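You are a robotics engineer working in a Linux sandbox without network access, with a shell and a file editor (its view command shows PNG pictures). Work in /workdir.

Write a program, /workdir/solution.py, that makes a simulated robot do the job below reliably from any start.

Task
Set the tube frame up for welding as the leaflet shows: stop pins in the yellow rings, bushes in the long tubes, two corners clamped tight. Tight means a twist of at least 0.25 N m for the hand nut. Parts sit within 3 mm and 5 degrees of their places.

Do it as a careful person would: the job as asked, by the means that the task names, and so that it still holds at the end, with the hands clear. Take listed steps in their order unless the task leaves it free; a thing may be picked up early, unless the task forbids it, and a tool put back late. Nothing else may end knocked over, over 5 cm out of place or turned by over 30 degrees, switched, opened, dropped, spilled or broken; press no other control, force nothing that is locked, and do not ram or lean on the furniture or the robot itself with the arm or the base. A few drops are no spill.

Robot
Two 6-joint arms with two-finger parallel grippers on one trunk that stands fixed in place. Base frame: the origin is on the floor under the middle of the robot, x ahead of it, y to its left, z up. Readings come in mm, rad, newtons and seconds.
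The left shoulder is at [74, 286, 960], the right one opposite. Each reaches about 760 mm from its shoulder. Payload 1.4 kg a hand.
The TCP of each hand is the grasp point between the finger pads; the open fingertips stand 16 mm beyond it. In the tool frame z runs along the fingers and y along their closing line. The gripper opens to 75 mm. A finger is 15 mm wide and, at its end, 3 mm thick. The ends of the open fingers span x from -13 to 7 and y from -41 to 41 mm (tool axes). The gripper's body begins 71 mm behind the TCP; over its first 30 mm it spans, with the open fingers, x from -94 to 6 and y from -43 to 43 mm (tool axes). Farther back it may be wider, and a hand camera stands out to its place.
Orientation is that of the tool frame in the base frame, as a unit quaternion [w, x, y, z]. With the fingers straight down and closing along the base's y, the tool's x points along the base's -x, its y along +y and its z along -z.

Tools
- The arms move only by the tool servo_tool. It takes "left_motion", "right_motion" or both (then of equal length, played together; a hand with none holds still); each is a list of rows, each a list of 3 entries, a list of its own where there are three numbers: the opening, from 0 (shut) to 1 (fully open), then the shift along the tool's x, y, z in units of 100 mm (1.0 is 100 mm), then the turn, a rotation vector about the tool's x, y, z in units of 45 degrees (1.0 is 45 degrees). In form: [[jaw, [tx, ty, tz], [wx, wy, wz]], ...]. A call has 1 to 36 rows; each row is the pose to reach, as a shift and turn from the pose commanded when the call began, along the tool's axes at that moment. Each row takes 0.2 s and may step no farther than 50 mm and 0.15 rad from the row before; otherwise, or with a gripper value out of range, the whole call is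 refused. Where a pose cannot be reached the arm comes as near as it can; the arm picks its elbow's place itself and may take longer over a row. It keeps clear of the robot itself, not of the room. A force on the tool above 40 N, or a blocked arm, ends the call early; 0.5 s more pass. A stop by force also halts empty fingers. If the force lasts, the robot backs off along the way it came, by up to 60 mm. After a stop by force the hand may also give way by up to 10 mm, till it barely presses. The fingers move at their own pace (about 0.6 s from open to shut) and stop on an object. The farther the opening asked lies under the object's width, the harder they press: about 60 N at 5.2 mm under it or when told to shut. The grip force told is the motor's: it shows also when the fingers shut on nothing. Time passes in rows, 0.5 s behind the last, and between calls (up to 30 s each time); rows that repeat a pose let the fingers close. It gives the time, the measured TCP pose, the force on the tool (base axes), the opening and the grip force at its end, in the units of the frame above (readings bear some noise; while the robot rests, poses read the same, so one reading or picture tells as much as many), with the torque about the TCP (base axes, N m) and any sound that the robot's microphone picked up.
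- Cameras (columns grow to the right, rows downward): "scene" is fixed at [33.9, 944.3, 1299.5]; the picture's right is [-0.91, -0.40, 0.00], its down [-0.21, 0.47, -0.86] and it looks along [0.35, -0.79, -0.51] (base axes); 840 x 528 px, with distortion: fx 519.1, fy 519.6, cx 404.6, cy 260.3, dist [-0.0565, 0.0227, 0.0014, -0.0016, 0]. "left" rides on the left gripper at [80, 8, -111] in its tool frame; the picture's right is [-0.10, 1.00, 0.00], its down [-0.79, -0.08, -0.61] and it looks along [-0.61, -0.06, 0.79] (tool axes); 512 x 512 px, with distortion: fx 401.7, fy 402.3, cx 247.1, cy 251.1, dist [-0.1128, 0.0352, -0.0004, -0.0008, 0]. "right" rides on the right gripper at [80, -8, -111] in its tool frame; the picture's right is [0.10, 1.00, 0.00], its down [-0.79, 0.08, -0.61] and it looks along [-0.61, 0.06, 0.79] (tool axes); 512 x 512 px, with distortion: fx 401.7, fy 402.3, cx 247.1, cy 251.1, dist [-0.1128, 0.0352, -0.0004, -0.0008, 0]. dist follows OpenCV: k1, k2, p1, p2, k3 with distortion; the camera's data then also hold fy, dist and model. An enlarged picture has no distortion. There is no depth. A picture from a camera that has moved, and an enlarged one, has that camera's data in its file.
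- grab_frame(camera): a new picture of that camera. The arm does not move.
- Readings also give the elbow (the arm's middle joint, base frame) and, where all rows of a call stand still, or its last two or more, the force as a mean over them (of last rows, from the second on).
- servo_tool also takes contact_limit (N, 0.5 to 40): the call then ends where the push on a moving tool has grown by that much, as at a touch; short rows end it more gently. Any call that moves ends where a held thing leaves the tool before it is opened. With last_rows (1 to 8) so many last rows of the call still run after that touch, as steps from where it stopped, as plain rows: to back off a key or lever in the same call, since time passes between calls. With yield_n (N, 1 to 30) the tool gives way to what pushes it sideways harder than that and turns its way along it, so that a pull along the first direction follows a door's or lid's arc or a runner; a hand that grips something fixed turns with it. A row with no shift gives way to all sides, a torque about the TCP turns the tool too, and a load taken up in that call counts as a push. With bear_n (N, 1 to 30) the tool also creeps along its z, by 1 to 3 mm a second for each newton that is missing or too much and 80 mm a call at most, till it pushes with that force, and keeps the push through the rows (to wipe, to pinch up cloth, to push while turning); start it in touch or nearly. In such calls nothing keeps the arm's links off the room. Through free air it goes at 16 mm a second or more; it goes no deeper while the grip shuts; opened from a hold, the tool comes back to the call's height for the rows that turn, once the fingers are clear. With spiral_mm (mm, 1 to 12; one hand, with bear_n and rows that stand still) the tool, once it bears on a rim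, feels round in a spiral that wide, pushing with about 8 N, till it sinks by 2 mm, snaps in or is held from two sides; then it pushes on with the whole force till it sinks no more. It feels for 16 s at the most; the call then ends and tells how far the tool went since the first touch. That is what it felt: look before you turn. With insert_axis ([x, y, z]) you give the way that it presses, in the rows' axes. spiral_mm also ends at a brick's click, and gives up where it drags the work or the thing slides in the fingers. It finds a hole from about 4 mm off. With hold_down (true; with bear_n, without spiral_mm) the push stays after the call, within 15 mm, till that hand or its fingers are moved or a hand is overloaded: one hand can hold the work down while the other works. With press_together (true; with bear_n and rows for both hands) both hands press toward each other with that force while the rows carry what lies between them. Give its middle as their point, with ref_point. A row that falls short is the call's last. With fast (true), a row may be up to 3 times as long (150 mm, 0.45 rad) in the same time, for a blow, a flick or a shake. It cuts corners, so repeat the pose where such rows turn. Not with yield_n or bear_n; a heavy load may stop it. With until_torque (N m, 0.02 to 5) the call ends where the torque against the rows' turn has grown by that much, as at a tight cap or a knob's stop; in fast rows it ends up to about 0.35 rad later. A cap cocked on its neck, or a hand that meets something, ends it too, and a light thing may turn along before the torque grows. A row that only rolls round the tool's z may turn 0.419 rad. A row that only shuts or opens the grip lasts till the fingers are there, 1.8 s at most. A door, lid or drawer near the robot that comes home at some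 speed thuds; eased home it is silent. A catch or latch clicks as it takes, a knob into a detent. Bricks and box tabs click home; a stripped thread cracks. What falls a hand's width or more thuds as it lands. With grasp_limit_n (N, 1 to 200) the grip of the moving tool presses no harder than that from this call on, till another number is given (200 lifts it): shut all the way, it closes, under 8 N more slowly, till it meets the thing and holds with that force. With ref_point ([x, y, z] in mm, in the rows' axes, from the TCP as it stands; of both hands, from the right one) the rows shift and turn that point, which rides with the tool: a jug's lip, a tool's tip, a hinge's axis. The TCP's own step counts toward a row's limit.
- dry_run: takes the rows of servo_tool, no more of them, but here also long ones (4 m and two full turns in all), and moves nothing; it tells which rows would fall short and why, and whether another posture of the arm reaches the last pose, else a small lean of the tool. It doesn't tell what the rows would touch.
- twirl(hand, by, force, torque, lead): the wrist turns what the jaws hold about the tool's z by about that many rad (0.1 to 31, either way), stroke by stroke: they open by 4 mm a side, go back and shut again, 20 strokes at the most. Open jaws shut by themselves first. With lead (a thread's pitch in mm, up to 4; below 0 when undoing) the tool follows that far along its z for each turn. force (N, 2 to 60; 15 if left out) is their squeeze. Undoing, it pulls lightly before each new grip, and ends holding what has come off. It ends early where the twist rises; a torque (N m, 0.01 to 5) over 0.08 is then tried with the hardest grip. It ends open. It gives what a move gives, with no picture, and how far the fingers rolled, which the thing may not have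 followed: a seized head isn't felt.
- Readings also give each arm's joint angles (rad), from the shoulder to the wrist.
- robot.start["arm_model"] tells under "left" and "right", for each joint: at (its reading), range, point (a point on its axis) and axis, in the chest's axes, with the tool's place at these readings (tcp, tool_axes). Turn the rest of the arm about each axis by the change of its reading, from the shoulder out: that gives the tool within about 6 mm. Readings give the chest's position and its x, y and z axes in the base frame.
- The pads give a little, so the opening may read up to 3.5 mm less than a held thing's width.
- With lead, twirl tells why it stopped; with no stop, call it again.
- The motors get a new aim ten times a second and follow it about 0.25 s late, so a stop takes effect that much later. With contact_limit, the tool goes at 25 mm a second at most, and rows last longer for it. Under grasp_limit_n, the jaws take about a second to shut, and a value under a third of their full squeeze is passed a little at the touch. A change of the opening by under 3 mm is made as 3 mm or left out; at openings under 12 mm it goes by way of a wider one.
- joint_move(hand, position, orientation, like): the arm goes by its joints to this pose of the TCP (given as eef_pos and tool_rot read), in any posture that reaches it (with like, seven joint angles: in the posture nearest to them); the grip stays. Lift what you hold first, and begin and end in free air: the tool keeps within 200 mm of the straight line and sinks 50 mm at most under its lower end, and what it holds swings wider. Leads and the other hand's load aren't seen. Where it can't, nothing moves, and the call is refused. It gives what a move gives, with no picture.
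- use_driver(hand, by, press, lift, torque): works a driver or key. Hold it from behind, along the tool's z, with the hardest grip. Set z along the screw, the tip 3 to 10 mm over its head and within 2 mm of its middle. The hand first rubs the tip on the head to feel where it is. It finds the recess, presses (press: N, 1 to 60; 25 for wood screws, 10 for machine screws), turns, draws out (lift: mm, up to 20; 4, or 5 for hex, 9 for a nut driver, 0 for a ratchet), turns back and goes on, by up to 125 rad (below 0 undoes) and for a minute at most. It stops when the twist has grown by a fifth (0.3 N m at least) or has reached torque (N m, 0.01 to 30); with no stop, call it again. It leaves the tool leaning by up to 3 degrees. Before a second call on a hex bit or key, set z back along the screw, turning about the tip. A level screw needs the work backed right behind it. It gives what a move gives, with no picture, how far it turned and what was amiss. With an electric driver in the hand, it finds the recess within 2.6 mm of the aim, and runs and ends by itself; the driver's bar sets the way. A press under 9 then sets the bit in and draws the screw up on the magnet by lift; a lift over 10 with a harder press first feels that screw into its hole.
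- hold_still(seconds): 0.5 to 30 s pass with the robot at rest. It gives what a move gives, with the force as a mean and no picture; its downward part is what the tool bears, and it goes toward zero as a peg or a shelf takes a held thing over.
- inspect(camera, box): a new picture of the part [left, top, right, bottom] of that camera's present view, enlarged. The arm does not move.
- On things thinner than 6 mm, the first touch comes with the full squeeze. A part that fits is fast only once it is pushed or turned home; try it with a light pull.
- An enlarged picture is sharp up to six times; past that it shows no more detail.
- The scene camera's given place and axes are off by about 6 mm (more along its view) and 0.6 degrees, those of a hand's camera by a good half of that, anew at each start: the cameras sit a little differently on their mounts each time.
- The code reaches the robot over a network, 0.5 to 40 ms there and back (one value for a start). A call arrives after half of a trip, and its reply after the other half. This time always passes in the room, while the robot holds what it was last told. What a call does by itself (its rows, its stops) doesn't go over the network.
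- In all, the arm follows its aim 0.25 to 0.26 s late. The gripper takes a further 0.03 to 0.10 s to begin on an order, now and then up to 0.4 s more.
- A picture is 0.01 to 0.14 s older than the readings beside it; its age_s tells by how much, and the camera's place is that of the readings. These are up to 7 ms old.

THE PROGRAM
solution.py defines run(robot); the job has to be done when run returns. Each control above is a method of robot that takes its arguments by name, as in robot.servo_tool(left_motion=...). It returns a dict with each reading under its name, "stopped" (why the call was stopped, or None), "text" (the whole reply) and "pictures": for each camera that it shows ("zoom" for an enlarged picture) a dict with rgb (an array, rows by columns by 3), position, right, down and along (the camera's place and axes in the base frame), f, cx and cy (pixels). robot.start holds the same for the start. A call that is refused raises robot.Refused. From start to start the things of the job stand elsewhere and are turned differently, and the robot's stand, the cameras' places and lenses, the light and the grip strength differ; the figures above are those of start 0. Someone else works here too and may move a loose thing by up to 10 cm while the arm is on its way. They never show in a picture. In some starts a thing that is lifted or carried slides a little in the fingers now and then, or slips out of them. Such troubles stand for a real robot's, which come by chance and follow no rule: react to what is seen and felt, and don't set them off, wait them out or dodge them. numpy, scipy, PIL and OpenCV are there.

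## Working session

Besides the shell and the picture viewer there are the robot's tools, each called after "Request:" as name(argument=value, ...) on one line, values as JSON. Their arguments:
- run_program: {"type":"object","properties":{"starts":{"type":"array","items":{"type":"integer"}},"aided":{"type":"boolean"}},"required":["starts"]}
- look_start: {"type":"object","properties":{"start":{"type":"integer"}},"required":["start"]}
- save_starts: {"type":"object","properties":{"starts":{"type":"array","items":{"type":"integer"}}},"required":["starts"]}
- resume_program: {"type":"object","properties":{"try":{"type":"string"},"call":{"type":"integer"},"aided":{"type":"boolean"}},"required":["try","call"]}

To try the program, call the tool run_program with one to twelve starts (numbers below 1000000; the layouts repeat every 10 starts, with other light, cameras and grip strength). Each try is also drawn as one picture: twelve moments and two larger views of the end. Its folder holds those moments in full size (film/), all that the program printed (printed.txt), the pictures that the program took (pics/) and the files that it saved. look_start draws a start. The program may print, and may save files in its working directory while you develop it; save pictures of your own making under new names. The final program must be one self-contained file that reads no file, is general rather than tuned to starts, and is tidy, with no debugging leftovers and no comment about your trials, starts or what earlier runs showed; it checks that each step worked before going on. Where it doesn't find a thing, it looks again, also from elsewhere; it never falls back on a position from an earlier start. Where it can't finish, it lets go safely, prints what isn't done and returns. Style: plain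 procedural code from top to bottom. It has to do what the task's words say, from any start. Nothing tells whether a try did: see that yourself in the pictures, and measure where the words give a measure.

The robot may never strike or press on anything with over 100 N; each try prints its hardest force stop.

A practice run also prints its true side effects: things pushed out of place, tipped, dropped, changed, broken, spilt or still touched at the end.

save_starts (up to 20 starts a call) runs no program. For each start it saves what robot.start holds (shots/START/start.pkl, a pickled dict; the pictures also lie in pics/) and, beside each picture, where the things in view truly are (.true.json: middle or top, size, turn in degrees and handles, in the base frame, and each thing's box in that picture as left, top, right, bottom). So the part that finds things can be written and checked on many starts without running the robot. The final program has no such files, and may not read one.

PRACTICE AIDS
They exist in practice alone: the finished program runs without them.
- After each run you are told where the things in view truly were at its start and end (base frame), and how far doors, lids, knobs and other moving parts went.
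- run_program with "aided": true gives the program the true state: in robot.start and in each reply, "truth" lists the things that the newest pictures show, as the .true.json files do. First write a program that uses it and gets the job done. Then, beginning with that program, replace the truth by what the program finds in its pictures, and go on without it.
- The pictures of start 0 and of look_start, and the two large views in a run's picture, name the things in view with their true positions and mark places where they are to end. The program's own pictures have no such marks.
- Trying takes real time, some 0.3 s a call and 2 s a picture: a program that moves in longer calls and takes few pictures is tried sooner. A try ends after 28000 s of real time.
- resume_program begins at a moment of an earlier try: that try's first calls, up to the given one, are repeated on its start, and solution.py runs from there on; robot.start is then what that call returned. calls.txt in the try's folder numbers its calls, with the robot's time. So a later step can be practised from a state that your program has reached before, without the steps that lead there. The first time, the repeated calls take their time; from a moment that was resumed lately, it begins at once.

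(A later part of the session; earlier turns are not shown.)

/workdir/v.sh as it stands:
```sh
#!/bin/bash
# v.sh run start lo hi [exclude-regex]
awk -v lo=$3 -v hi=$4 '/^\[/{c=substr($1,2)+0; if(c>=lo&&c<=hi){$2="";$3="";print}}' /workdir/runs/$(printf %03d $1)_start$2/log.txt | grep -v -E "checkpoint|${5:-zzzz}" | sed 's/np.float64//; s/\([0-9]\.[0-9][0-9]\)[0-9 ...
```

```bash
cd /workdir && ./v.sh 23 67 0 1500 'trim|sight|settled|pushed|dip|grip|closed' 170 | head -150
```

```text
[32 right 8 0.33 [-0. 0.48 0.22 4.55 -1.51 -3.74] [-0.28 3.65 -2.03]
[48 left 8 0.45 [-0. 0.15 0.77 -0.28 0.06 -3.91] [-2.14 -0.3 2.01]
[84 MOVE pin [ 153.98 -137.04 -13.5 ] [ 100. -100.] right 0.2 [9/0>9/0 gaps [8, 8]]
[87 seen pin 0.99 [ 0. -0. 0.] [ 0.68 -1.29 -1.19]
[103 PUT pin 0.93 [-0. -0. 0.] [ 0.74 -0.34 -0.63]
[103 MOVE pin [-133.1 -194. -13.5] [ -50. -150.] right 0.2 [9/0>9/0 gaps [8, 8]]
[105 seen pin 0.96 [ 0. -0. -0.] [ 0.26 -0.02 -0.31]
[122 PUT pin 0.91 [-0. -0. 0.] [ 0.49 0.28 -0.64]
[122 MOVE pin [ -87.45 -333.47 -13.5 ] [ 50. -150.] right 0.2 [9/0>9/0 gaps [8, 8]]
[124 seen pin 1.04 [ 0. -0. 0.] [-0.38 0.23 -0.38]
[141 PUT pin 0.9 [-0. -0. 0.] [ 0.35 -0.13 -0.34]
[141 MOVE pin [ -89.07 -403.89 -13.5 ] [-100. -100.] right 0.3 [9/0>9/0 gaps [8, 8]]
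[143 seen pin 1.05 [0. 0. 0.] [-0.96 0.78 -0.78]
[162 PUT pin 0.99 [-0. 0. -0.] [ 0.28 -0.15 -0.19]
[162 MOVE pin [ -23.88 -461.66 -13.5 ] [-100. 100.] right 0.4 [9/0>9/0 gaps [8, 8]]
[164 seen pin 0.92 [-0. -0. 0.] [-0.71 -0.78 -0.42]
[180 PUT pin 0.96 [-0. -0. 0.] [ 0.62 0.36 -0.41]
[180 MOVE pin [ 182.42 -336.19 -13.5 ] [100. 100.] right 0.7 [20/0>20/0 gaps [8, 8]]
[183 seen pin 0.93 [-0. -0. 0.] [ 1.78 -2.88 -0.45]
[199 PUT pin 0.94 [-0. 0. 0.] [ 0.58 0.04 -0.63]
[199 MOVE pin [ 79.25 -519.9 -13.5 ] [ 50. 150.] right 1.5 [30/0>29/0 gaps [8, 8]]
[201 seen pin 1.03 [-0. -0. 0.] [ 0.03 -1.19 -0.29]
[218 PUT pin 0.91 [-0. -0. -0.] [ 0.81 0.36 -0.65]
[218 MOVE pin [ 133.86 -514.39 -13.5 ] [-50. 150.] right 1.9 [35/0>35/0 gaps [8, 8]]
[220 seen pin 1.04 [-0. -0. -0.] [ 1.05 -1.22 -0.25]
[239 PUT pin 0.86 [ 0. -0. -0.] [-0.28 0.9 -0.03]
[239 MOVE long tube [ 20.72 229.59 -21.5 ] [75.3 0. ] right 0.1 [0/0>0/0 gaps [8, 8]]
[241 seen long tube 0.81 [0. 0. 0.41] [ 6.09 -5.75 -0.1 ]
[266 PUT long tube 0.84 [ 0. -0. -0.33] [-1.96 8.09 -0.12]
[266 MOVE long tube [ 25.13 508.97 -21.5 ] [-75. 325.] left 2.6 [0/0>0/0 gaps [8, 8]]
[270 seen long tube 1.08 [ 0. -0. -0.09] [0.19 0.71 0.54]
[287 PUT long tube 1.09 [-0. -0. -0.08] [ 0.67 -1.45 0.18]
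[287 MOVE long tube [-74.33 323.55 -21.5 ] [-75.3 0. ] right 0.2 [0/0>0/0 gaps [8, 8]]
[292 seen long tube 1.09 [-0. -0. 0.1] [-1.58 1.8 -0.21]
[319 PUT long tube 1.09 [ 0. 0. -0.06] [ 2.9 -0.92 -0.35]
[327 INSPECT long tube 1.02 [-72.32 -0.89 12.51] 89.98 3.11 0.02
[327 INSPECT long tube 0.74 [73.36 11.38 12.47] -90.33 11.54 0.33
[327 NUDGE long tube right [-0. 0. 7.5] [8]
[330 seen long tube 0.64 [-0. -0. -0.07] [ 0.01 3.84 -0.16]
[334 wanted [ 1.94 -11.38] 0.33
[334 shove [ 1.97 -11.55] 0.33 [ 0.12 -0.68 0. ] 0.0 [-0.08 0.77 -0.09 0.04 -0.2 -0.23] 0.0
[335 shove [ 2.33 -11.04] 0.35 [ 0.2 -1.15 0. ] 40.67 [-0.25 -0.18 -0.59 -0.1 0.63 -0.24] 0.03
[336 shove [ 1.91 -9.95] 0.36 [ 0.36 -1.44 0. ] 85.91 [-0.41 -0.15 -0.69 -0.06 0.82 -0.52] 0.23
[337 shove [ 1.49 -9.53] 0.22 [ 0.32 -1.59 0. ] 130.39 [-0.42 -0.05 -0.74 0.11 1.24 -0.67] 0.01
[338 shove [ 1.81 -9.21] 0.15 [ 0.28 -1.93 0. ] 141.19 [-0.6 -0.17 -0.61 0.06 1.43 -0.91] 0.14
[339 shove [ 0.58 -6.72] -0.07 [ 0.46 -2.28 0. ] 149.59 [-0.35 -0.06 -0.73 0.23 1.82 -0.41] -0.4
[340 shove [ 0.81 -4.81] -0.21 [ 0.16 -2.03 0. ] 115.7 [-0.4 -0.47 -0.42 0.17 1.55 -0.5 ] -0.14
[341 shove [ 0.79 -3.18] -0.24 [ 0.33 -1.98 0. ] 72.77 [-0.46 -0.53 -0.48 0.02 1.53 -0.35] 0.03
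[342 shove [ 0.48 -2.18] -0.18 [ 0.44 -1.98 0. ] 39.39 [-0.53 -0.41 -0.55 -0.13 1.67 -0.26] -0.26
[343 shove [ 0.21 -0.25] -0.24 [ 0.45 -2.12 0. ] 23.72 [-0.52 -0.45 -0.59 -0.07 1.6 -0.01] -0.0
[346 NUDGE long tube right [-0. 0. 7.5] [8]
[349 seen long tube 1.05 [ 0. -0. -0.04] [-0.07 -0.2 -0.21]
[355 wanted [-2.98 0.89] 0.02
[355 shove [-3.14 0.94] 0.02 [-0.66 0.2 0. ] 0.0 [-0.14 0.44 -0.39 -0.16 0.16 0.05] 0.0
[356 shove [-2.49 1.62] 0.14 [-1.12 0.34 0. ] 2.11 [ 0.06 -0.37 0.03 0.86 -0.56 0.26] -0.01
[357 shove [-1.57 1.14] 0.2 [-1.29 0.79 0. ] 34.11 [ 0.19 -0.61 0.05 0.83 -0.86 0.2 ] 0.08
[358 shove [-1.47 0.54] 0.16 [-1.3 0.86 0. ] 66.59 [ 0.2 -0.65 0.06 0.94 -1.27 0.06] -0.05
[359 shove [-0.25 0.83] -0.25 [-1.57 0.74 0. ] 81.05 [ 0.31 -0.49 -0.04 1.19 -1.16 0.46] -0.19
[360 shove [-0.33 0.94] -0.31 [-1. 1.06 0. ] 0.15 [ 0.35 -0.43 -0.18 0.46 -1.2 0.55] 0.06
[361 shove [-0.72 0.23] -0.29 [-0.94 1.31 0. ] -44.07 [ 0.26 -0.04 -0.47 0.42 -1.36 0.62] -0.19
[362 shove [ 0.16 -0.22] 0.05 [-1.25 0.94 0. ] -77.84 [ 0.15 -0.27 -0.12 0.72 -1.27 0.5 ] -0.19
[376 INSPECT long tube 1.03 [-75.59 0.75 12.46] 90.17 0.8 0.17
[376 INSPECT long tube 0.67 [75.57 -1.38 12.53] -89.66 1.41 0.34
[376 NUDGE long tube right [-0. 0. 7.5] [8]
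[380 seen long tube 0.56 [-0. -0. -0.04] [-0.01 -0.42 -0.22]
[383 wanted [-0.27 1.38] -0.34
[383 shove [-0.3 1.54] -0.34 [-0.12 0.64 0. ] 0.0 [ 0.13 0.79 0.12 -0.33 0.27 -0.11] 0.0
[384 shove [0.4 0.66] -0.34 [-0.18 0.93 0. ] -41.33 [ 0.21 -0.34 -0.32 -0.33 -1.14 0.23] -0.27
[385 shove [0.29 0.78] -0.29 [0.18 0.74 0. ] -81.98 [ 0.25 -0.39 -0.51 -0.64 -1.12 0.77] -0.34
[386 shove [0.45 0.62] -0.24 [0.22 0.92 0. ] -111.81 [ 0.23 -0.36 -0.61 -0.74 -1.28 0.93] -0.15
[387 shove [-0.03 0.81] 0.16 [0.42 0.93 0. ] -134.83 [ 0.29 -0.27 -0.73 -0.93 -1.18 0.89] -0.18
[388 shove [0.02 0.61] 0.08 [0.18 1.13 0. ] -67.03 [ 0.33 -0.25 -0.65 -0.71 -1.5 0.6 ] -0.14
[389 shove [-0.18 0.53] 0.08 [0.15 1.17 0. ] -66.55 [ 0.38 -0.23 -0.63 -0.7 -1.52 0.53] -0.38
[390 shove [0.33 0.33] 0.19 [-0.06 1.21 0. ] -56.38 [ 0.37 -0.35 -0.51 -0.57 -1.63 0.24] -0.21
[399 INSPECT long tube 1.02 [-75.53 0.73 12.43] 90.15 0.77 0.15
[399 INSPECT long tube 0.72 [74.61 -0.52 12.5 ] -90.35 0.87 0.35
[399 MOVE short tube [143.23 339.29 -21.5 ] [ 0. 125.3] left 0.4 [9/0>9/0 gaps [8, 8]]
[402 seen short tube 1.09 [ 0. -0. 0.1] [-0.27 1.24 -0.73]
[416 MISS 0 [2.11 1.38] -1.75 news [-1.02 -0.19 -0.5 ]
[428 MISS 1 [-0.34 -0.74] -1.21 news [ 0.47 0.62 -0.5 ]
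[437 MISS 2 [ 3.18 -3.77] -1.19 news [ 0.25 -0.12 -0.5 ]
[449 MISS 3 [ 1.55 -1.12] -1.92 news [ 0.1 0.4 -0.5]
[456 MISS 4 [1.61 0.54] -3.81 news [-0.07 -0.68 -0.5 ]
[467 MISS 5 [ 2.32 -3.77] 1.53 news [-0.75 0.28 2.3 ]
[476 MISS 6 [ 1.94 -3.59] 1.07 news [-0.27 0.04 0.39]
[483 MISS 7 [-2.67 0.82] -0.38 news [ 0.8 0.18 -0.5 ]
[484 MISHAP a short tube would not go in
[501 PUT short tube 1.09 [ 0. -0. 0.08] [ 4.08 -2.2 0.09]
[501 MOVE short tube [147.03 338.32 -21.5 ] [ 0. 125.3] left 0.4 [10/0>9/0 gaps [8, 8]]
[503 seen short tube 1.08 [ 0. -0. -0.07] [-0.1 -0.34 0.37]
[523 MISS 0 [1.56 0.54] -2.26 news [-0.6 -0.08 -0.5 ]
[529 MISS 1 [ 2.19 -3.2 ] -1.37 news [ 1.09 0.99 -0.5 ]
[536 MISS 2 [ 4.25 -2.73] -2.02 news [-0.92 -0.67 -0.5 ]
[544 MISS 3 [ 0.44 -1.14] -1.56 news [ 0.05 -0.22 -0.5 ]
[557 MISS 4 [ 1.71 -1.22] -1.82 news [-0.35 -0.09 -0.5 ]
[565 MISS 5 [ 0.76 -3.1 ] -1.19 news [ 0.85 0.67 -0.12]
[575 MISS 6 [ 2.25 -3.43] -1.1 news [ 0.34 -0.03 0.03]
[586 MISS 7 [-1.81 1.43] -2.24 news [-0.9 -0.45 -0.5 ]
[587 MISHAP a short tube would not go in
[606 PUT short tube 1.08 [ 0. -0. 0.17] [ 2.19 -0.19 0.14]
[606 MOVE short tube [149.12 337.79 -21.5 ] [ 0. 125.3] left 0.8 [10/0>9/0 gaps [8, 8]]
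[608 seen short tube 1.09 [ 0. -0. 0.06] [-0.17 0.93 -0.3 ]
[629 MISS 0 [ 4.26 -2.78] -1.85 news [-0.72 -0.14 -0.5 ]
[636 MISS 1 [ 3.39 -3.37] -1.69 news [ 0.86 0.74 -0.5 ]
[645 MISS 2 [ 3.05 -2.97] -2.3 news [-0.08 0.05 -0.5 ]
[652 MISS 3 [ 0.62 -1.48] -3.42 news [ 0.33 0.2 -0.5 ]
[661 MISS 4 [ 4.12 -0.25] -1.39 news [-0.41 -0.36 -0.5 ]
[669 MISS 5 [ 1.63 -3.74] -0.1 news [-0.16 -0.18 0.05]
[679 MISS 6 [ 5.41 -5.16] -0.72 news [-0.39 -0.17 -0.5 ]
[691 MISS 7 [-0.08 0.47] -2.15 news [ 0.16 0.25 -0.5 ]
[692 MISHAP a short tube would not go in
[705 PUT short tube 1.09 [ 0. -0. 0.52] [ 1.92 -1.86 0.44]
[705 MOVE short tube [150.87 336.87 -21.5 ] [ 0. 125.3] left 1.0 [10/0>9/0 gaps [8, 8]]
[707 seen short tube 1.09 [ 0. -0. -0.07] [-0.27 -0.08 -0.18]
[723 MISS 0 [ 4.25 -3.86] -1.06 news [-0.79 -0.18 -0.5 ]
[730 MISS 1 [ 1.38 -3.2 ] -1.16 news [ 0.24 0.68 -0.5 ]
[742 MISS 2 [-1.59 -1.79] -0.79 news [ 0.54 0.81 -0.5 ]
[754 MISS 3 [ 2.85 -1.64] -11.32 news [ 2.02 -0.11 -0.5 ]
[766 MISS 4 [ 5.28 -1.94] -0.47 news [-1.44 -0.47 -0.5 ]
[774 MISS 5 [ 0.58 -2.97] -1.06 news [-0.7 -0.2 -0.5]
[787 MISS 6 [ 1.22 -2.78] -3.32 news [ 0.53 0.33 -0.5 ]
[793 MISS 7 [-2.03 1.52] -2.62 news [ 0.26 0.16 -0.5 ]
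[794 MISHAP a short tube would not go in
[811 PUT short tube 1.08 [-0. -0. -0.62] [-3.76 2.01 -0.25]
[811 MOVE short tube [146.84 338.81 -21.5 ] [ 0. 125.3] left 1.6 [10/0>9/0 gaps [8, 8]]
[814 seen short tube 1.08 [ 0. -0. -0.07] [ 0.2 -0.76 -0.13]
[830 MISS 0 [ 3.96 -1. ] -2.62 news [-1.12 -0.17 -0.5 ]
[837 MISS 1 [ 3.9 -2.92] -2.45 news [ 0.56 0.35 -0.5 ]
[844 MISS 2 [ 4.42 -3.6 ] -2.27 news [-0.11 0.02 -0.5 ]
[852 MISS 3 [ 2.01 -1.16] -2.74 news [-0.01 0.03 -0.5 ]
[865 MISS 4 [ 5.97 -2.88] -2.5 news [-0.08 0.24 -0.5 ]
[872 MISS 5 [ 2.58 -2.87] -1.65 news [ 0.05 0.02 -0.5 ]
[881 MISS 6 [ 5.14 -4.72] -2.7 news [-0.06 -0.41 -0.5 ]
[893 MISS 7 [-1.58 2.25] -2.59 news [-0. 0.28 -0.5 ]
[894 MISHAP a short tube would not go in
[911 PUT short tube 1.09 [ 0. -0. 0.19] [ 0.76 -1.47 0.23]
[911 MOVE short tube [147.8 336.58 -21.5 ] [ 0. 125.3] left 1.5 [20/0>20/0 gaps [8, 5]]
[913 seen short tube 1.09 [ 0. -0. 0.07] [ 0. 1.38 -0.25]
[928 MISS 0 [ 6.08 -2.59] -1.34 news [-1.34 0.2 -0.5 ]
[940 MISS 1 [ 3.66 -3.85] -0.81 news [ 0.59 0.94 -0.5 ]
[952 MISS 2 [ 5.24 -4.17] -1.69 news [-1.45 -1.23 -0.5 ]
[964 MISS 3 [ 3.32 -2.34] -1.39 news [ 0.03 0.33 -0.5 ]
[972 MISS 4 [ 7.81 -2.36] -0.41 news [ 0.88 0.64 -0.5 ]
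[983 MISS 5 [ 4.86 -4.88] 0.23 news [-0.98 -0.4 0.35]
[992 MISS 6 [ 7.44 -5.33] -0.54 news [ 1.17 0.45 -0.44]
[999 MISS 7 [ 2.3 -1.1] -0.34 news [ 0.41 0.49 -0. ]
[1000 MISHAP a short tube would not go in
[1015 PUT short tube 1.09 [ 0. -0. 0.18] [ 2.41 -1.89 0.67]
[1015 MOVE short tube [ 14.99 429.09 -21.5 ] [ 0. 125.3] left 0.5 [9/0>9/0 gaps [8, 8]]
[1017 seen short tube 1.09 [ 0. -0. -0.05] [ 0.36 1.03 -0.63]
```

```bash
cd /workdir && cat lib.py && cat src/p4_fit.py src/p8_look.py
```

```text
import pickle,json,glob,time,sys,os
for _f in sorted(glob.glob('/workdir/src/p*.py')): exec(compile(open(_f).read(),_f,'exec'))
np.set_printoptions(precision=2,suppress=True,linewidth=220)
def tcp(r,h):
    w,x,y,z=r[h+'_tool_rot'];T=shift(r[h+'_eef_pos']);T[:3,:3]=Rotation.from_quat([x,y,z,w]).as_matrix();return T
def mk(p,R):
    T=shift(p);T[:3,:3]=R;return T
def load(f):
    p=json.load(open(f+'.json'));p['rgb']=cv2.imread(f+'.png')[...,::-1].copy();return p
def readcam(p):
    R=np.stack([p['right'],p['down'],p['along']],1);u,_,v=np.linalg.svd(R);return mk(p['position'],u@v)
def truth(s):
    T={}
    for c in('scene','left','right'):
        for t in json.load(open(f'/workdir/shots/{s}/pics/000_{c}.true.json'))['things']: T[(t['name'],tuple(t['centre']))]=t
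    return list(T.values())
def kind_of(n): return n if 'tube' in n else n.split()[-1]
def tile(ims,nc,sc=1):
    ims=[cv2.resize(np.clip(i,0,255).astype(np.uint8),None,fx=sc,fy=sc,interpolation=cv2.INTER_AREA if sc<1 else cv2.INTER_CUBIC) for i in ims]
    H=max(i.shape[0] for i in ims);W=max(i.shape[1] for i in ims);o=np.zeros((H*((len(ims)+nc-1)//nc),W*nc,3),np.uint8)
    for k,i in enumerate(ims):o[k//nc*H:k//nc*H+i.shape[0],k%nc*W:k%nc*W+i.shape[1]]=i if i.ndim==3 else i[...,None]
    return o[...,::-1]
def loadv(s):
    S,V=pickle.load(open(f'/tmp/v{s}.pkl','rb'));STATE.clear();STATE.update(S)
    return V
def mosaic(V,z,x0=-420,x1=420,y0=-760,y1=760,cell=1.5,best=True):
    xs=np.arange(x1,x0,-cell);ys=np.arange(y1,y0,-cell);P=np.stack(np.broadcast_arrays(xs[:,None],ys[None],z+0.),-1);acc=0;W=0
    for v in V:
        uv=pixels(v,P);d=P-v['camera'][:3,3];w=visible(v,uv)*(-d[...,2]/length(d))**(12 if best else 1)*(d@v['camera'][:3,2]>0)
        acc=acc+w[...,None]*colours_at(v,uv);W=W+w
    return acc/np.maximum(W,1e-12)[...,None]
PLATE={0:(480,100),1:(380,-200),2:(530,50),3:(480,100),4:(530,50),5:(430,100),6:(480,100),7:(380,-200),8:(480,100),9:(530,50)}
def draw(v,kind,T,heights=None,im=None,sc=1,col=(0,255,0)):
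    p,n,t,_=outline(v,kind,T,heights)
    for a in pixels(v,p): cv2.circle(im,tuple(np.round(((a+.5)*sc-.5)*16).astype(int)),12,col,-1,cv2.LINE_AA,4)
def crop(v,kind,T,heights=None,size=150,mm=None):
    c=pixels(v,T[None,:3,3])[0];r=v['K'][0,0]*(mm or np.abs(np.vstack(SHAPES[kind]['solids'])).max()*1.3+8)/length(T[:3,3]-v['camera'][:3,3]);s=size/2/r
    M=np.array([[s,0,size/2-s*c[0]],[0,s,size/2-s*c[1]]]);im=np.clip(255*(np.maximum(cv2.warpAffine(v['rgb']/FINE,M,(size,size),flags=cv2.INTER_CUBIC),0)/255)**.7,0,255).astype(np.uint8)
    p,n,t,_=outline(v,kind,T,heights)
    for a in pixels(v,p): cv2.circle(im,tuple(np.round((M@[*a,1])*16).astype(int).tolist()),10,(0,255,0),-1,cv2.LINE_AA,4)
    return im
def fileview(f,h='right',width=75):
    p=load(f);return make_view(h,p,unchain(inverse(shoulder(h))@readcam(p)@inverse(MOUNT[h])),0.,width)
def snap_to(v,k,T0,H=None,r=12,gap=3.):
    p,n,ti,_=outline(v,k,T0,H);d=np.stack(np.meshgrid(np.arange(-r,r+.1,1.),np.arange(-r,r+.1,1.),[0]),-1).reshape(-1,3)
    return shift(d[contrast(v,pixels(v,p+d[:,None]),n,ti,gap).mean(1).argmax()])@T0
def rundir(n,s): return '/workdir/runs/%03d_start%d'%(n,s)
def getstate(n,s,call=None):
    f=sorted(glob.glob(rundir(n,s)+'/state_*.pkl'))
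    f=f[-1] if call is None else [g for g in f if int(g[-8:-4])<=call][-1]
    STATE.clear();STATE.update(pickle.load(open(f,'rb')));return int(f[-8:-4])
def getlog(n,s):
    L=pickle.load(open(rundir(n,s)+'/log.pkl','rb'))
    for i,v in enumerate(L['views']): v.setdefault('index',i+1-len(L['views']))
    return L
def getview(n,s,lv):
    f=sorted([g for g in glob.glob(rundir(n,s)+'/pics/*.png') if '/000_' not in g],key=lambda g:int(os.path.basename(g).split('_')[0]))[lv['index']-1][:-4]
    v=make_view(lv['hand'],load(f),lv['q'],lv['drive'],lv['width']);v['call']=lv['call'];v['model']=v['camera'];v['logged']=lv['camera'];return v
def versus(s,things):
    TR=truth(s%10);o={}
    for p in things:
        k=p['kind'];tr=[t for t in TR if kind_of(t['name'])==k];c=p['T'][:3,3]+[*PLATE[s%10],774];t=min(tr,key=lambda t:length(t['centre']-c)) if tr else None
        e=length(t['centre']-c) if t else 99
        o.setdefault(k,[]).append('%.2f:%s%s'%(p.get('score',0),'%.0f'%e if e<20 else '(%d,%d)'%tuple(p['T'][:2,3]),'' if p['T'][2,2]>.9 else 'L%.1f'%p['T'][2,2])+('!' if e<20 and (t['tilt']>5)!=(p['T'][2,2]<.9) else ''))
    return ' | '.join(k[:5]+' '+' '.join(v) for k,v in o.items())
def getviews(n,s,lo=0,hi=10**6):
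    V=[]
    for lv in getlog(n,s)['views']:
        if lo<=lv['call']<=hi: v=getview(n,s,lv);v['camera']=v['logged'];V.append(v)
    return V
def pic(v): return np.clip(255*(np.maximum(v['rgb']/FINE,0)/255)**.7,0,255).astype(np.uint8)
_getstate=getstate
def getstate(n,s,call=None):
    c=_getstate(n,s,call)
    if 'table' in STATE and not isinstance(STATE['table'],tuple): STATE['table']=STATE['table'][:,0].min(0),STATE['table'][:,0].max(0)
    return c
_getstate2=getstate
def getstate(n,s,call=None):
    c=_getstate2(n,s,call);STATE.setdefault('empty',[]);STATE.setdefault('drags',[]);return c
# ---------------------------------------------------------------- heights of the scene

CORNER, CELLS = np.array([-450.0, -800.0]), (1600, 950)


def part(kind, T, **more):
    return dict(kind=kind, T=T, placed=False, **more)


def solids_of(thing):
    return [carry(thing['T'], solid) for solid in SHAPES[thing['kind']]['solids']]


def raise_to(heights, solid):
    corners = np.round((solid[:, :2] - CORNER) * 16).astype(np.int32)
    cv2.fillConvexPoly(heights, cv2.convexHull(corners), float(solid[:, 2].max()), shift=4)


def height_map(things, without=()):
    """The height of whatever stands at each square millimetre."""
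    solids = [box((-127.5, 127.5), (-177.5, 177.5), (0,))] + [circle(5, STUD_TOP) + stud for stud in STUDS]
    solids.append(carry(STATE['floor'], box((-200, 172), (-400, 400), (842,))))
    for thing in things:
        if not any(thing is other for other in without):
            solids += solids_of(thing) + [carry(thing['T'], extra) for extra in SHAPES[thing['kind']].get('extras', [])]
    heights = np.full(CELLS, TABLE, np.float32)
    for solid in sorted(solids, key=lambda solid: solid[:, 2].max()):
        raise_to(heights, solid)
    return heights


def height_at(heights, points):
    cells = (points[..., :2] - CORNER + 0.5).astype(int)
    return heights[cells[..., 1].clip(0, CELLS[0] - 1), cells[..., 0].clip(0, CELLS[1] - 1)]


# ---------------------------------------------------------------- finding parts by their outlines

def spread_along(view, loop, spacing):
    """Points at even steps in the picture round a closed loop, and the way the loop runs at each."""
    loop = np.vstack([loop, loop[:1]])
    runs = np.diff(pixels(view, loop), axis=0)
    ends = np.r_[0, np.cumsum(length(runs) + 1e-6)]
    at = np.linspace(0, ends[-1], int(np.clip(ends[-1] / spacing, 10, 160)), endpoint=False) + 0.01
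    points = np.stack([np.interp(at, ends, column) for column in loop.T], 1)
    runs = runs[np.searchsorted(ends, at).clip(1, len(runs)) - 1]
    return points, np.stack([runs[:, 1], -runs[:, 0]], 1) / (length(runs)[:, None] + 1e-9)


def in_sight(view, points, heights):
    towards = view['camera'][:3, 3] - points
    sight = points + np.multiply.outer(np.arange(2, 80, 3), towards / length(towards)[..., None])
    return (sight[..., 2] > height_at(heights, sight) - 0.5).all(0)


def outline(view, kind, T, heights=None):
    """Points on the part's edges as the view shows them, their outward normals and the tint that falls there."""
    shape = SHAPES[kind]
    spacing = max(2.5, view['K'][0, 0] * 2.0 / length(T[:3, 3] - view['camera'][:3, 3]))
    found = []
    solids = [carry(T, solid) for solid in shape.get('seen', shape['solids'])]
    flats = [pixels(view, solid).astype(np.float32) for solid in solids]
    orders = [cv2.convexHull(flat, returnPoints=False)[:, 0] for flat in flats]
    for index, (solid, order) in enumerate(zip(solids, orders)):
        points, normals = spread_along(view, solid[order], spacing)
        beside, keep = pixels(view, points) + normals, np.ones(len(points), bool)
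        for other in range(len(solids)):
            if other != index:
                corners = flats[other][orders[other]]
                runs, to = np.roll(corners, -1, 0) - corners, beside[:, None] - corners
                keep &= (runs[:, 0] * to[..., 1] - runs[:, 1] * to[..., 0] < 0).any(1)
        found.append((points[keep], normals[keep], np.tile(shape['tint'], (keep.sum(), 1))))
    for loop, normal in shape['faces']:
        towards = view['camera'][:3, 3] - carry(T, loop).mean(0)
        if towards @ T[:3, :3] @ normal > 0.1 * length(towards):
            points, normals = spread_along(view, carry(T, loop), spacing)
            found.append((points, -normals, np.tile(BRIGHT * shape['tint'].any(), (len(points), 1))))
    points, normals, tints = (np.vstack(column) for column in zip(*found))
    keep = visible(view, pixels(view, points)) & ((points - view['camera'][:3, 3]) @ view['camera'][:3, 2] > 30)
    if heights is not None:
        keep &= in_sight(view, points, heights)
    return points[keep], normals[keep], tints[keep], keep.mean()


def fall(steps, tints):
    """Colour steps as drops of their tints; where the tint is nil, a step of any kind counts."""
    return np.where(tints.any(-1), (steps * tints).sum(-1), length(steps) / 3 ** 0.5)


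def contrast(view, uv, normals, tints, gap):
    """How clear an edge of the right kind and direction lies at each point: about 1 for a clear one."""
    inner, outer = colours_at(view, uv - gap * normals), colours_at(view, uv + gap * normals)
    drop, light = fall(inner - outer, tints), (inner + outer) @ BRIGHT / 2
    if tints.any():
        return np.clip(drop / (0.26 * light + 3), -0.5, 1)
    runs = gap * normals[:, ::-1] * [1, -1]
    along = fall(colours_at(view, uv - runs) - colours_at(view, uv + runs), tints)
    return np.clip((1.15 * drop ** 2 - 1.8 * along ** 2) / (drop ** 2 + (view['grain'] + 0.01 * light + 0.1) ** 2), -0.4, 1.1)


def match(view, kind, T, heights=None):
    """The share of the outline that lies on sharp edges in the view, and the share of it that the view can show."""
    points, normals, tints, shown = outline(view, kind, T, heights)
    if len(points) < 8:
        return 0.0, 0.0
    return float(np.mean(contrast(view, pixels(view, points), normals, tints, 1.3))), shown


def edge_misses(view, kind, T, nudges, reach, heights):
    """Per outline point: how it moves with each nudge of the part, how far off the nearest edge lies within the
    reach, and the weight of that."""
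    points, normals, tints, _ = outline(view, kind, T, heights)
    if len(points) < 8:
        return np.zeros((0, len(nudges) + 2))
    uv, offsets = pixels(view, points), np.linspace(-reach, reach, 21)
    colours = colours_at(view, uv[:, None] + normals[:, None] * offsets[:, None], cv2.INTER_CUBIC)
    falls = fall(-np.gradient(colours, offsets, axis=1), tints[:, None])
    miss, slope = steepest(falls, offsets, 1 - 0.5 * (offsets / reach) ** 2)
    trust = np.clip(slope / (0.05 * colours.mean((1, 2)) + 1), 0, 1) ** 2 * min(1, 30 / len(points)) / 0.1
    return np.c_[((pixels(view, carry(nudges, points)) - uv) * normals).sum(-1).T, miss, trust]


def refine(views, kind, T, frame, spread, heights=None, reaches=(5, 3, 2, 2)):
    """Fit the outline to the edges. spread gives the doubt of T along and about the axes of frame."""
    spread, step, start = np.array(spread, float), np.zeros(6), inverse(frame) @ T
    for reach in reaches:
        nudges = frame @ pose_of((step + 0.01 * np.eye(6)) * spread) @ start @ inverse(T)
        rows = np.vstack([edge_misses(view, kind, T, nudges, reach, heights) for view in views])
        effect, miss, trust, change = rows[:, :6] / 0.01, rows[:, 6], rows[:, 7], np.zeros(6)
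        for scale in np.array([1, 0.5, 0.3, 0.2, 0.2]) * reach:
            weight = trust / (1 + ((miss - effect @ change) / scale) ** 2) ** 2
            change = np.linalg.solve((effect.T * weight) @ effect + np.eye(6), effect.T @ (weight * miss) - step)
        step = step + change
        T = frame @ pose_of(step * spread) @ start
    return T




# ---------------------------------------------------------------- looking about

PARTS = {'rack': 1, 'long tube': 2, 'short tube': 2, 'bar': 2, 'nut': 2, 'bush': 2, 'washer': 2, 'pin': 8}


def snap(hand):
    arm = STATE[hand]
    picture = STATE['robot'].grab_frame(camera=hand)['pictures'][hand]
    view = make_view(hand, picture, arm['read'], drive(hand), arm['width'])
    log_view(view)  # DBG
    return view


def look(hand):
    """A new view, set right by the plate where that shows. With an empty hand it also refines the arm's errors."""
    view = snap(hand)
    before = view['camera']  # DBG
    sighting = sight_plate(view, view['camera'], 0.7)
    if sighting: say('sight', step_of(mount(hand) @ inverse(before) @ view['camera'] @ inverse(mount(hand))) / [1, 1, 1, DEG, DEG, DEG])  # DBG
    if sighting and not STATE[hand]['held']:
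        STATE[hand]['sightings'].append(sighting)
        calibrate(hand)
    return view


def lookouts(hand, clearance):
    """Many tool poses from which the hand may take a picture."""
    low, high = [-1.5, 170, -170, -0.6, -0.5, -1.7], [1.5, 680, 130, 1.0, 0.5, 1.7]
    bearing, radius, height, pitch, side, roll = np.random.default_rng(0).uniform(low, high, (9000, 6)).T
    tools = arm_base(hand, STATE[hand]['errors']) @ spin(Z, bearing) @ shift(np.c_[radius, 0 * radius, height]) \
        @ spin(Y, np.pi - pitch) @ spin(X, side) @ spin(Z, roll)
    places = carry(inverse(STATE['floor']), tools[:, :3, 3])
    apart = length(places[:, :2] + [-60, 300 * SIDE[hand]])
    tools = tools[(strain(hand, tools) < 0.1) & (places[:, 0] > 230) & (apart > 340)]
    heights = widen(height_map(STATE['things']), 30).clip(TALLEST - 10)
    return tools[overlap(heights, tools, np.vstack([BODY, finger_points(0, 0)[::4]]), clearance) < 0]


def visibility(hand, tools, spots, heights, sharp):
    """From 0 to 1, how well the camera at each tool pose shows each spot; nearer than sharp is no better."""
    cameras = (tools @ mount(hand)).astype(np.float32)
    seen = carry(inverse(cameras), spots)
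    across, down = (seen[..., k] / np.maximum(seen[..., 2], 1) for k in (0, 1))
    inside = (abs(across) < 0.56) & (down > -0.56) & (down < np.minimum(0.4, abs(across) * 1.2 - 0.22))
    rays = (cameras[:, None, :3, 3] - spots) / length(seen)[..., None]
    for distance in (22, 35, 55, 85, 130, 190):
        inside &= height_at(heights, spots + distance * rays) < spots[:, 2] + distance * rays[..., 2]
    return inside * np.clip(rays[..., 2] / 0.5 - 0.6, 0, 1) * np.minimum(1, sharp / length(seen)) ** 2


def look_over(spots, count, sharp=330, without=()):
    """Take views that together show the spots best, unlike the views taken lately for the same end."""
    heights = height_map(STATE['things'], without)
    poses = {hand: lookouts(hand, 30) for hand in SIDE}
    worth = np.vstack([visibility(hand, some, spots, heights, sharp) for hand in SIDE
                       for some in np.array_split(poses[hand], 20)])
    options = [(hand, T) for hand in SIDE for T in poses[hand]]
    eyes = np.array([(T @ mount(hand))[:3, 3] for hand, T in options])
    ease = np.array([0.8 if STATE[hand]['parked'] and count < 4 else 1.0 for hand, _ in options])
    need, chosen = np.ones(len(spots)), []
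    for _ in range(count):
        fresh = np.clip(length(eyes[:, None] - STATE['eyes'][-count - (10 if sharp < 250 else 3):]).min(1) / 90, 0.3, 1)
        best = np.argmax(worth @ need * ease * fresh)
        need *= 1 - 0.7 * worth[best]
        STATE['eyes'].append(eyes[best])
        chosen.append((options[best][0], joints_for(*options[best])))
    views = []
    for hand, q in sorted(chosen, key=lambda one: (STATE[one[0]]['parked'], one[0], -one[1][0] * SIDE[one[0]])):
        travel(hand, q, 0)
        views.append(look(hand))
    return views


def find_plate():
    """Find the plate and each arm's errors against it."""
    for hand in SIDE:
        jump(hand, polar(hand, 55, 270, 1000, 3))
    views = []
    for hand in SIDE:
        for pose in ((-15, 380, 1060, 28), (-48, 380, 1060, 28), (-35, 280, 1010, 3)):
            travel(hand, polar(hand, *pose), 0)
            views.append(snap(hand))
    middle = rough_plate(views)
    if middle is None:
        raise RuntimeError('the plate was not found')
    STATE['floor'] = shift(-middle) @ STATE['floor']
    STATE['things'] = [part('leaflet', shift([130, y, TABLE])) for y in (-120, 120)]
    for hand in list(SIDE)[::-1]:
        tools = lookouts(hand, 55)
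        worth = visibility(hand, tools, GRID, height_map([]), 260).sum(1)
        q = joints_for(hand, tools[worth > 0.45 * worth.max()])
        own = [view for view in views if view['hand'] == hand]
        for _ in range(3):
            chosen = [view['q'] for view in own]
            for _ in range(7):
                chosen.append(q[length(q[:, None] - chosen).min(1).argmax()])
            for pose in sorted(chosen[len(own):], key=lambda pose: pose[5]):
                travel(hand, pose, 0)
                own.append(snap(hand))
            STATE[hand].update(errors=ERROR_MEAN.copy(), sightings=[])
            if learn_errors(hand, own):
                break
        else:
            raise RuntimeError(f'the {hand} camera could not measure the plate')
        say(hand, len(STATE[hand]['sightings']), calibrate(hand), STATE[hand]['errors'][0] / DEG, STATE[hand]['errors'][4, :3])  # DBG
        views = [view for view in views if view['hand'] != hand] + own
    STATE['things'] = find_leaflet(views) or STATE['things']
    return views


def table_spots(step):
    spots = box(np.arange(-220, 360, step), np.arange(-590, 591, step), (TABLE + 24,))
    spots[:, 2] = height_at(height_map(STATE['things']), spots) + 24
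    return spots[spots[:, 2] < 55]


def missing(kind):
    return PARTS[kind] - sum(thing['kind'] == kind for thing in STATE['things'])


def search(kinds, views, near=np.zeros(3), within=np.inf):
    """Find the missing parts of these kinds in the views, looking closer at doubtful finds and taking more views."""
    spots = table_spots(min(36, within / 6))
    spots = spots[length(spots[:, :2] - near[:2]) < within]
    for attempt, sure in enumerate((0.8, 0.78, 0.76)):
        doubtful = [thing for kind in kinds if missing(kind)
                    for thing in discover(views, kind, missing(kind), near, within, sure)[:missing(kind) + 1]]
        if attempt == 2 or not any(missing(kind) for kind in kinds):
            break
        for thing in doubtful:
            views += look_over(thing['T'][:3, 3] + square(10, 10), 2, 200)
        if attempt or not doubtful:
            views += look_over(spots, 8 if within > 200 else 3, 260)
    for thing in doubtful:
        if thing['score'] > 0.62 and missing(thing['kind']):
            STATE['things'].append(thing)


def forget(thing):
    STATE['things'] = [other for other in STATE['things'] if other is not thing]


def review(sought, within):
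    """Look over the region round the sought part's last place for it, and for any other that has left its place.
    If that place is its goal, it may well be there after all."""
    near, kinds = sought['T'][:3, 3], set()
    spots = near + square(10, 10)
    if misplacement(sought)[0] > 0.1:
        forget(sought)
        spots, kinds = table_spots(within / 6), {sought['kind']}
    views = look_over(spots[length(spots[:, :2] - near[:2]) < within], 3, 240, [sought])
    for thing in [thing for thing in STATE['things'] if thing['kind'] in GRIPS and not thing['placed']]:
        kind, T, heights = thing['kind'], thing['T'], height_map(STATE['things'], [thing])
        close = [view for view in views if length(view['camera'][:3, 3] - T[:3, 3]) < 380
                 and match(view, kind, T, heights)[1] > 0.5]
        if close and locate(close, kind, [(0, T)], 6, heights)[0] < 0.42:
            say('GONE', kind, T[:3, 3])  # DBG
            forget(thing)
            kinds.add(kind)
    search([kind for kind in PARTS if kind in kinds], views, near, within + 60 * (len(kinds) > 1))
    say('REVIEWED', len(views), {kind: missing(kind) for kind in kinds}, [(t['kind'], round(t['score'], 2), t['T'][:3, 3].round(), t['T'][:3, 2].round(2)) for t in STATE['things'][-1:]])  # DBG


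def take_stock():
    STATE.update(floor=shift([0, 0, -770]), things=[])
    for hand in SIDE:
        STATE[hand].update(errors=ERROR_MEAN.copy(), sightings=[])
    views = find_plate()
    views += look_over(table_spots(36), 16)
    search(list(PARTS), views)
    places = [thing['T'][:2, 3] for thing in STATE['things']] + list(GRID[:, :2])
    STATE['table'] = np.min(places, 0), np.max(places, 0)
```

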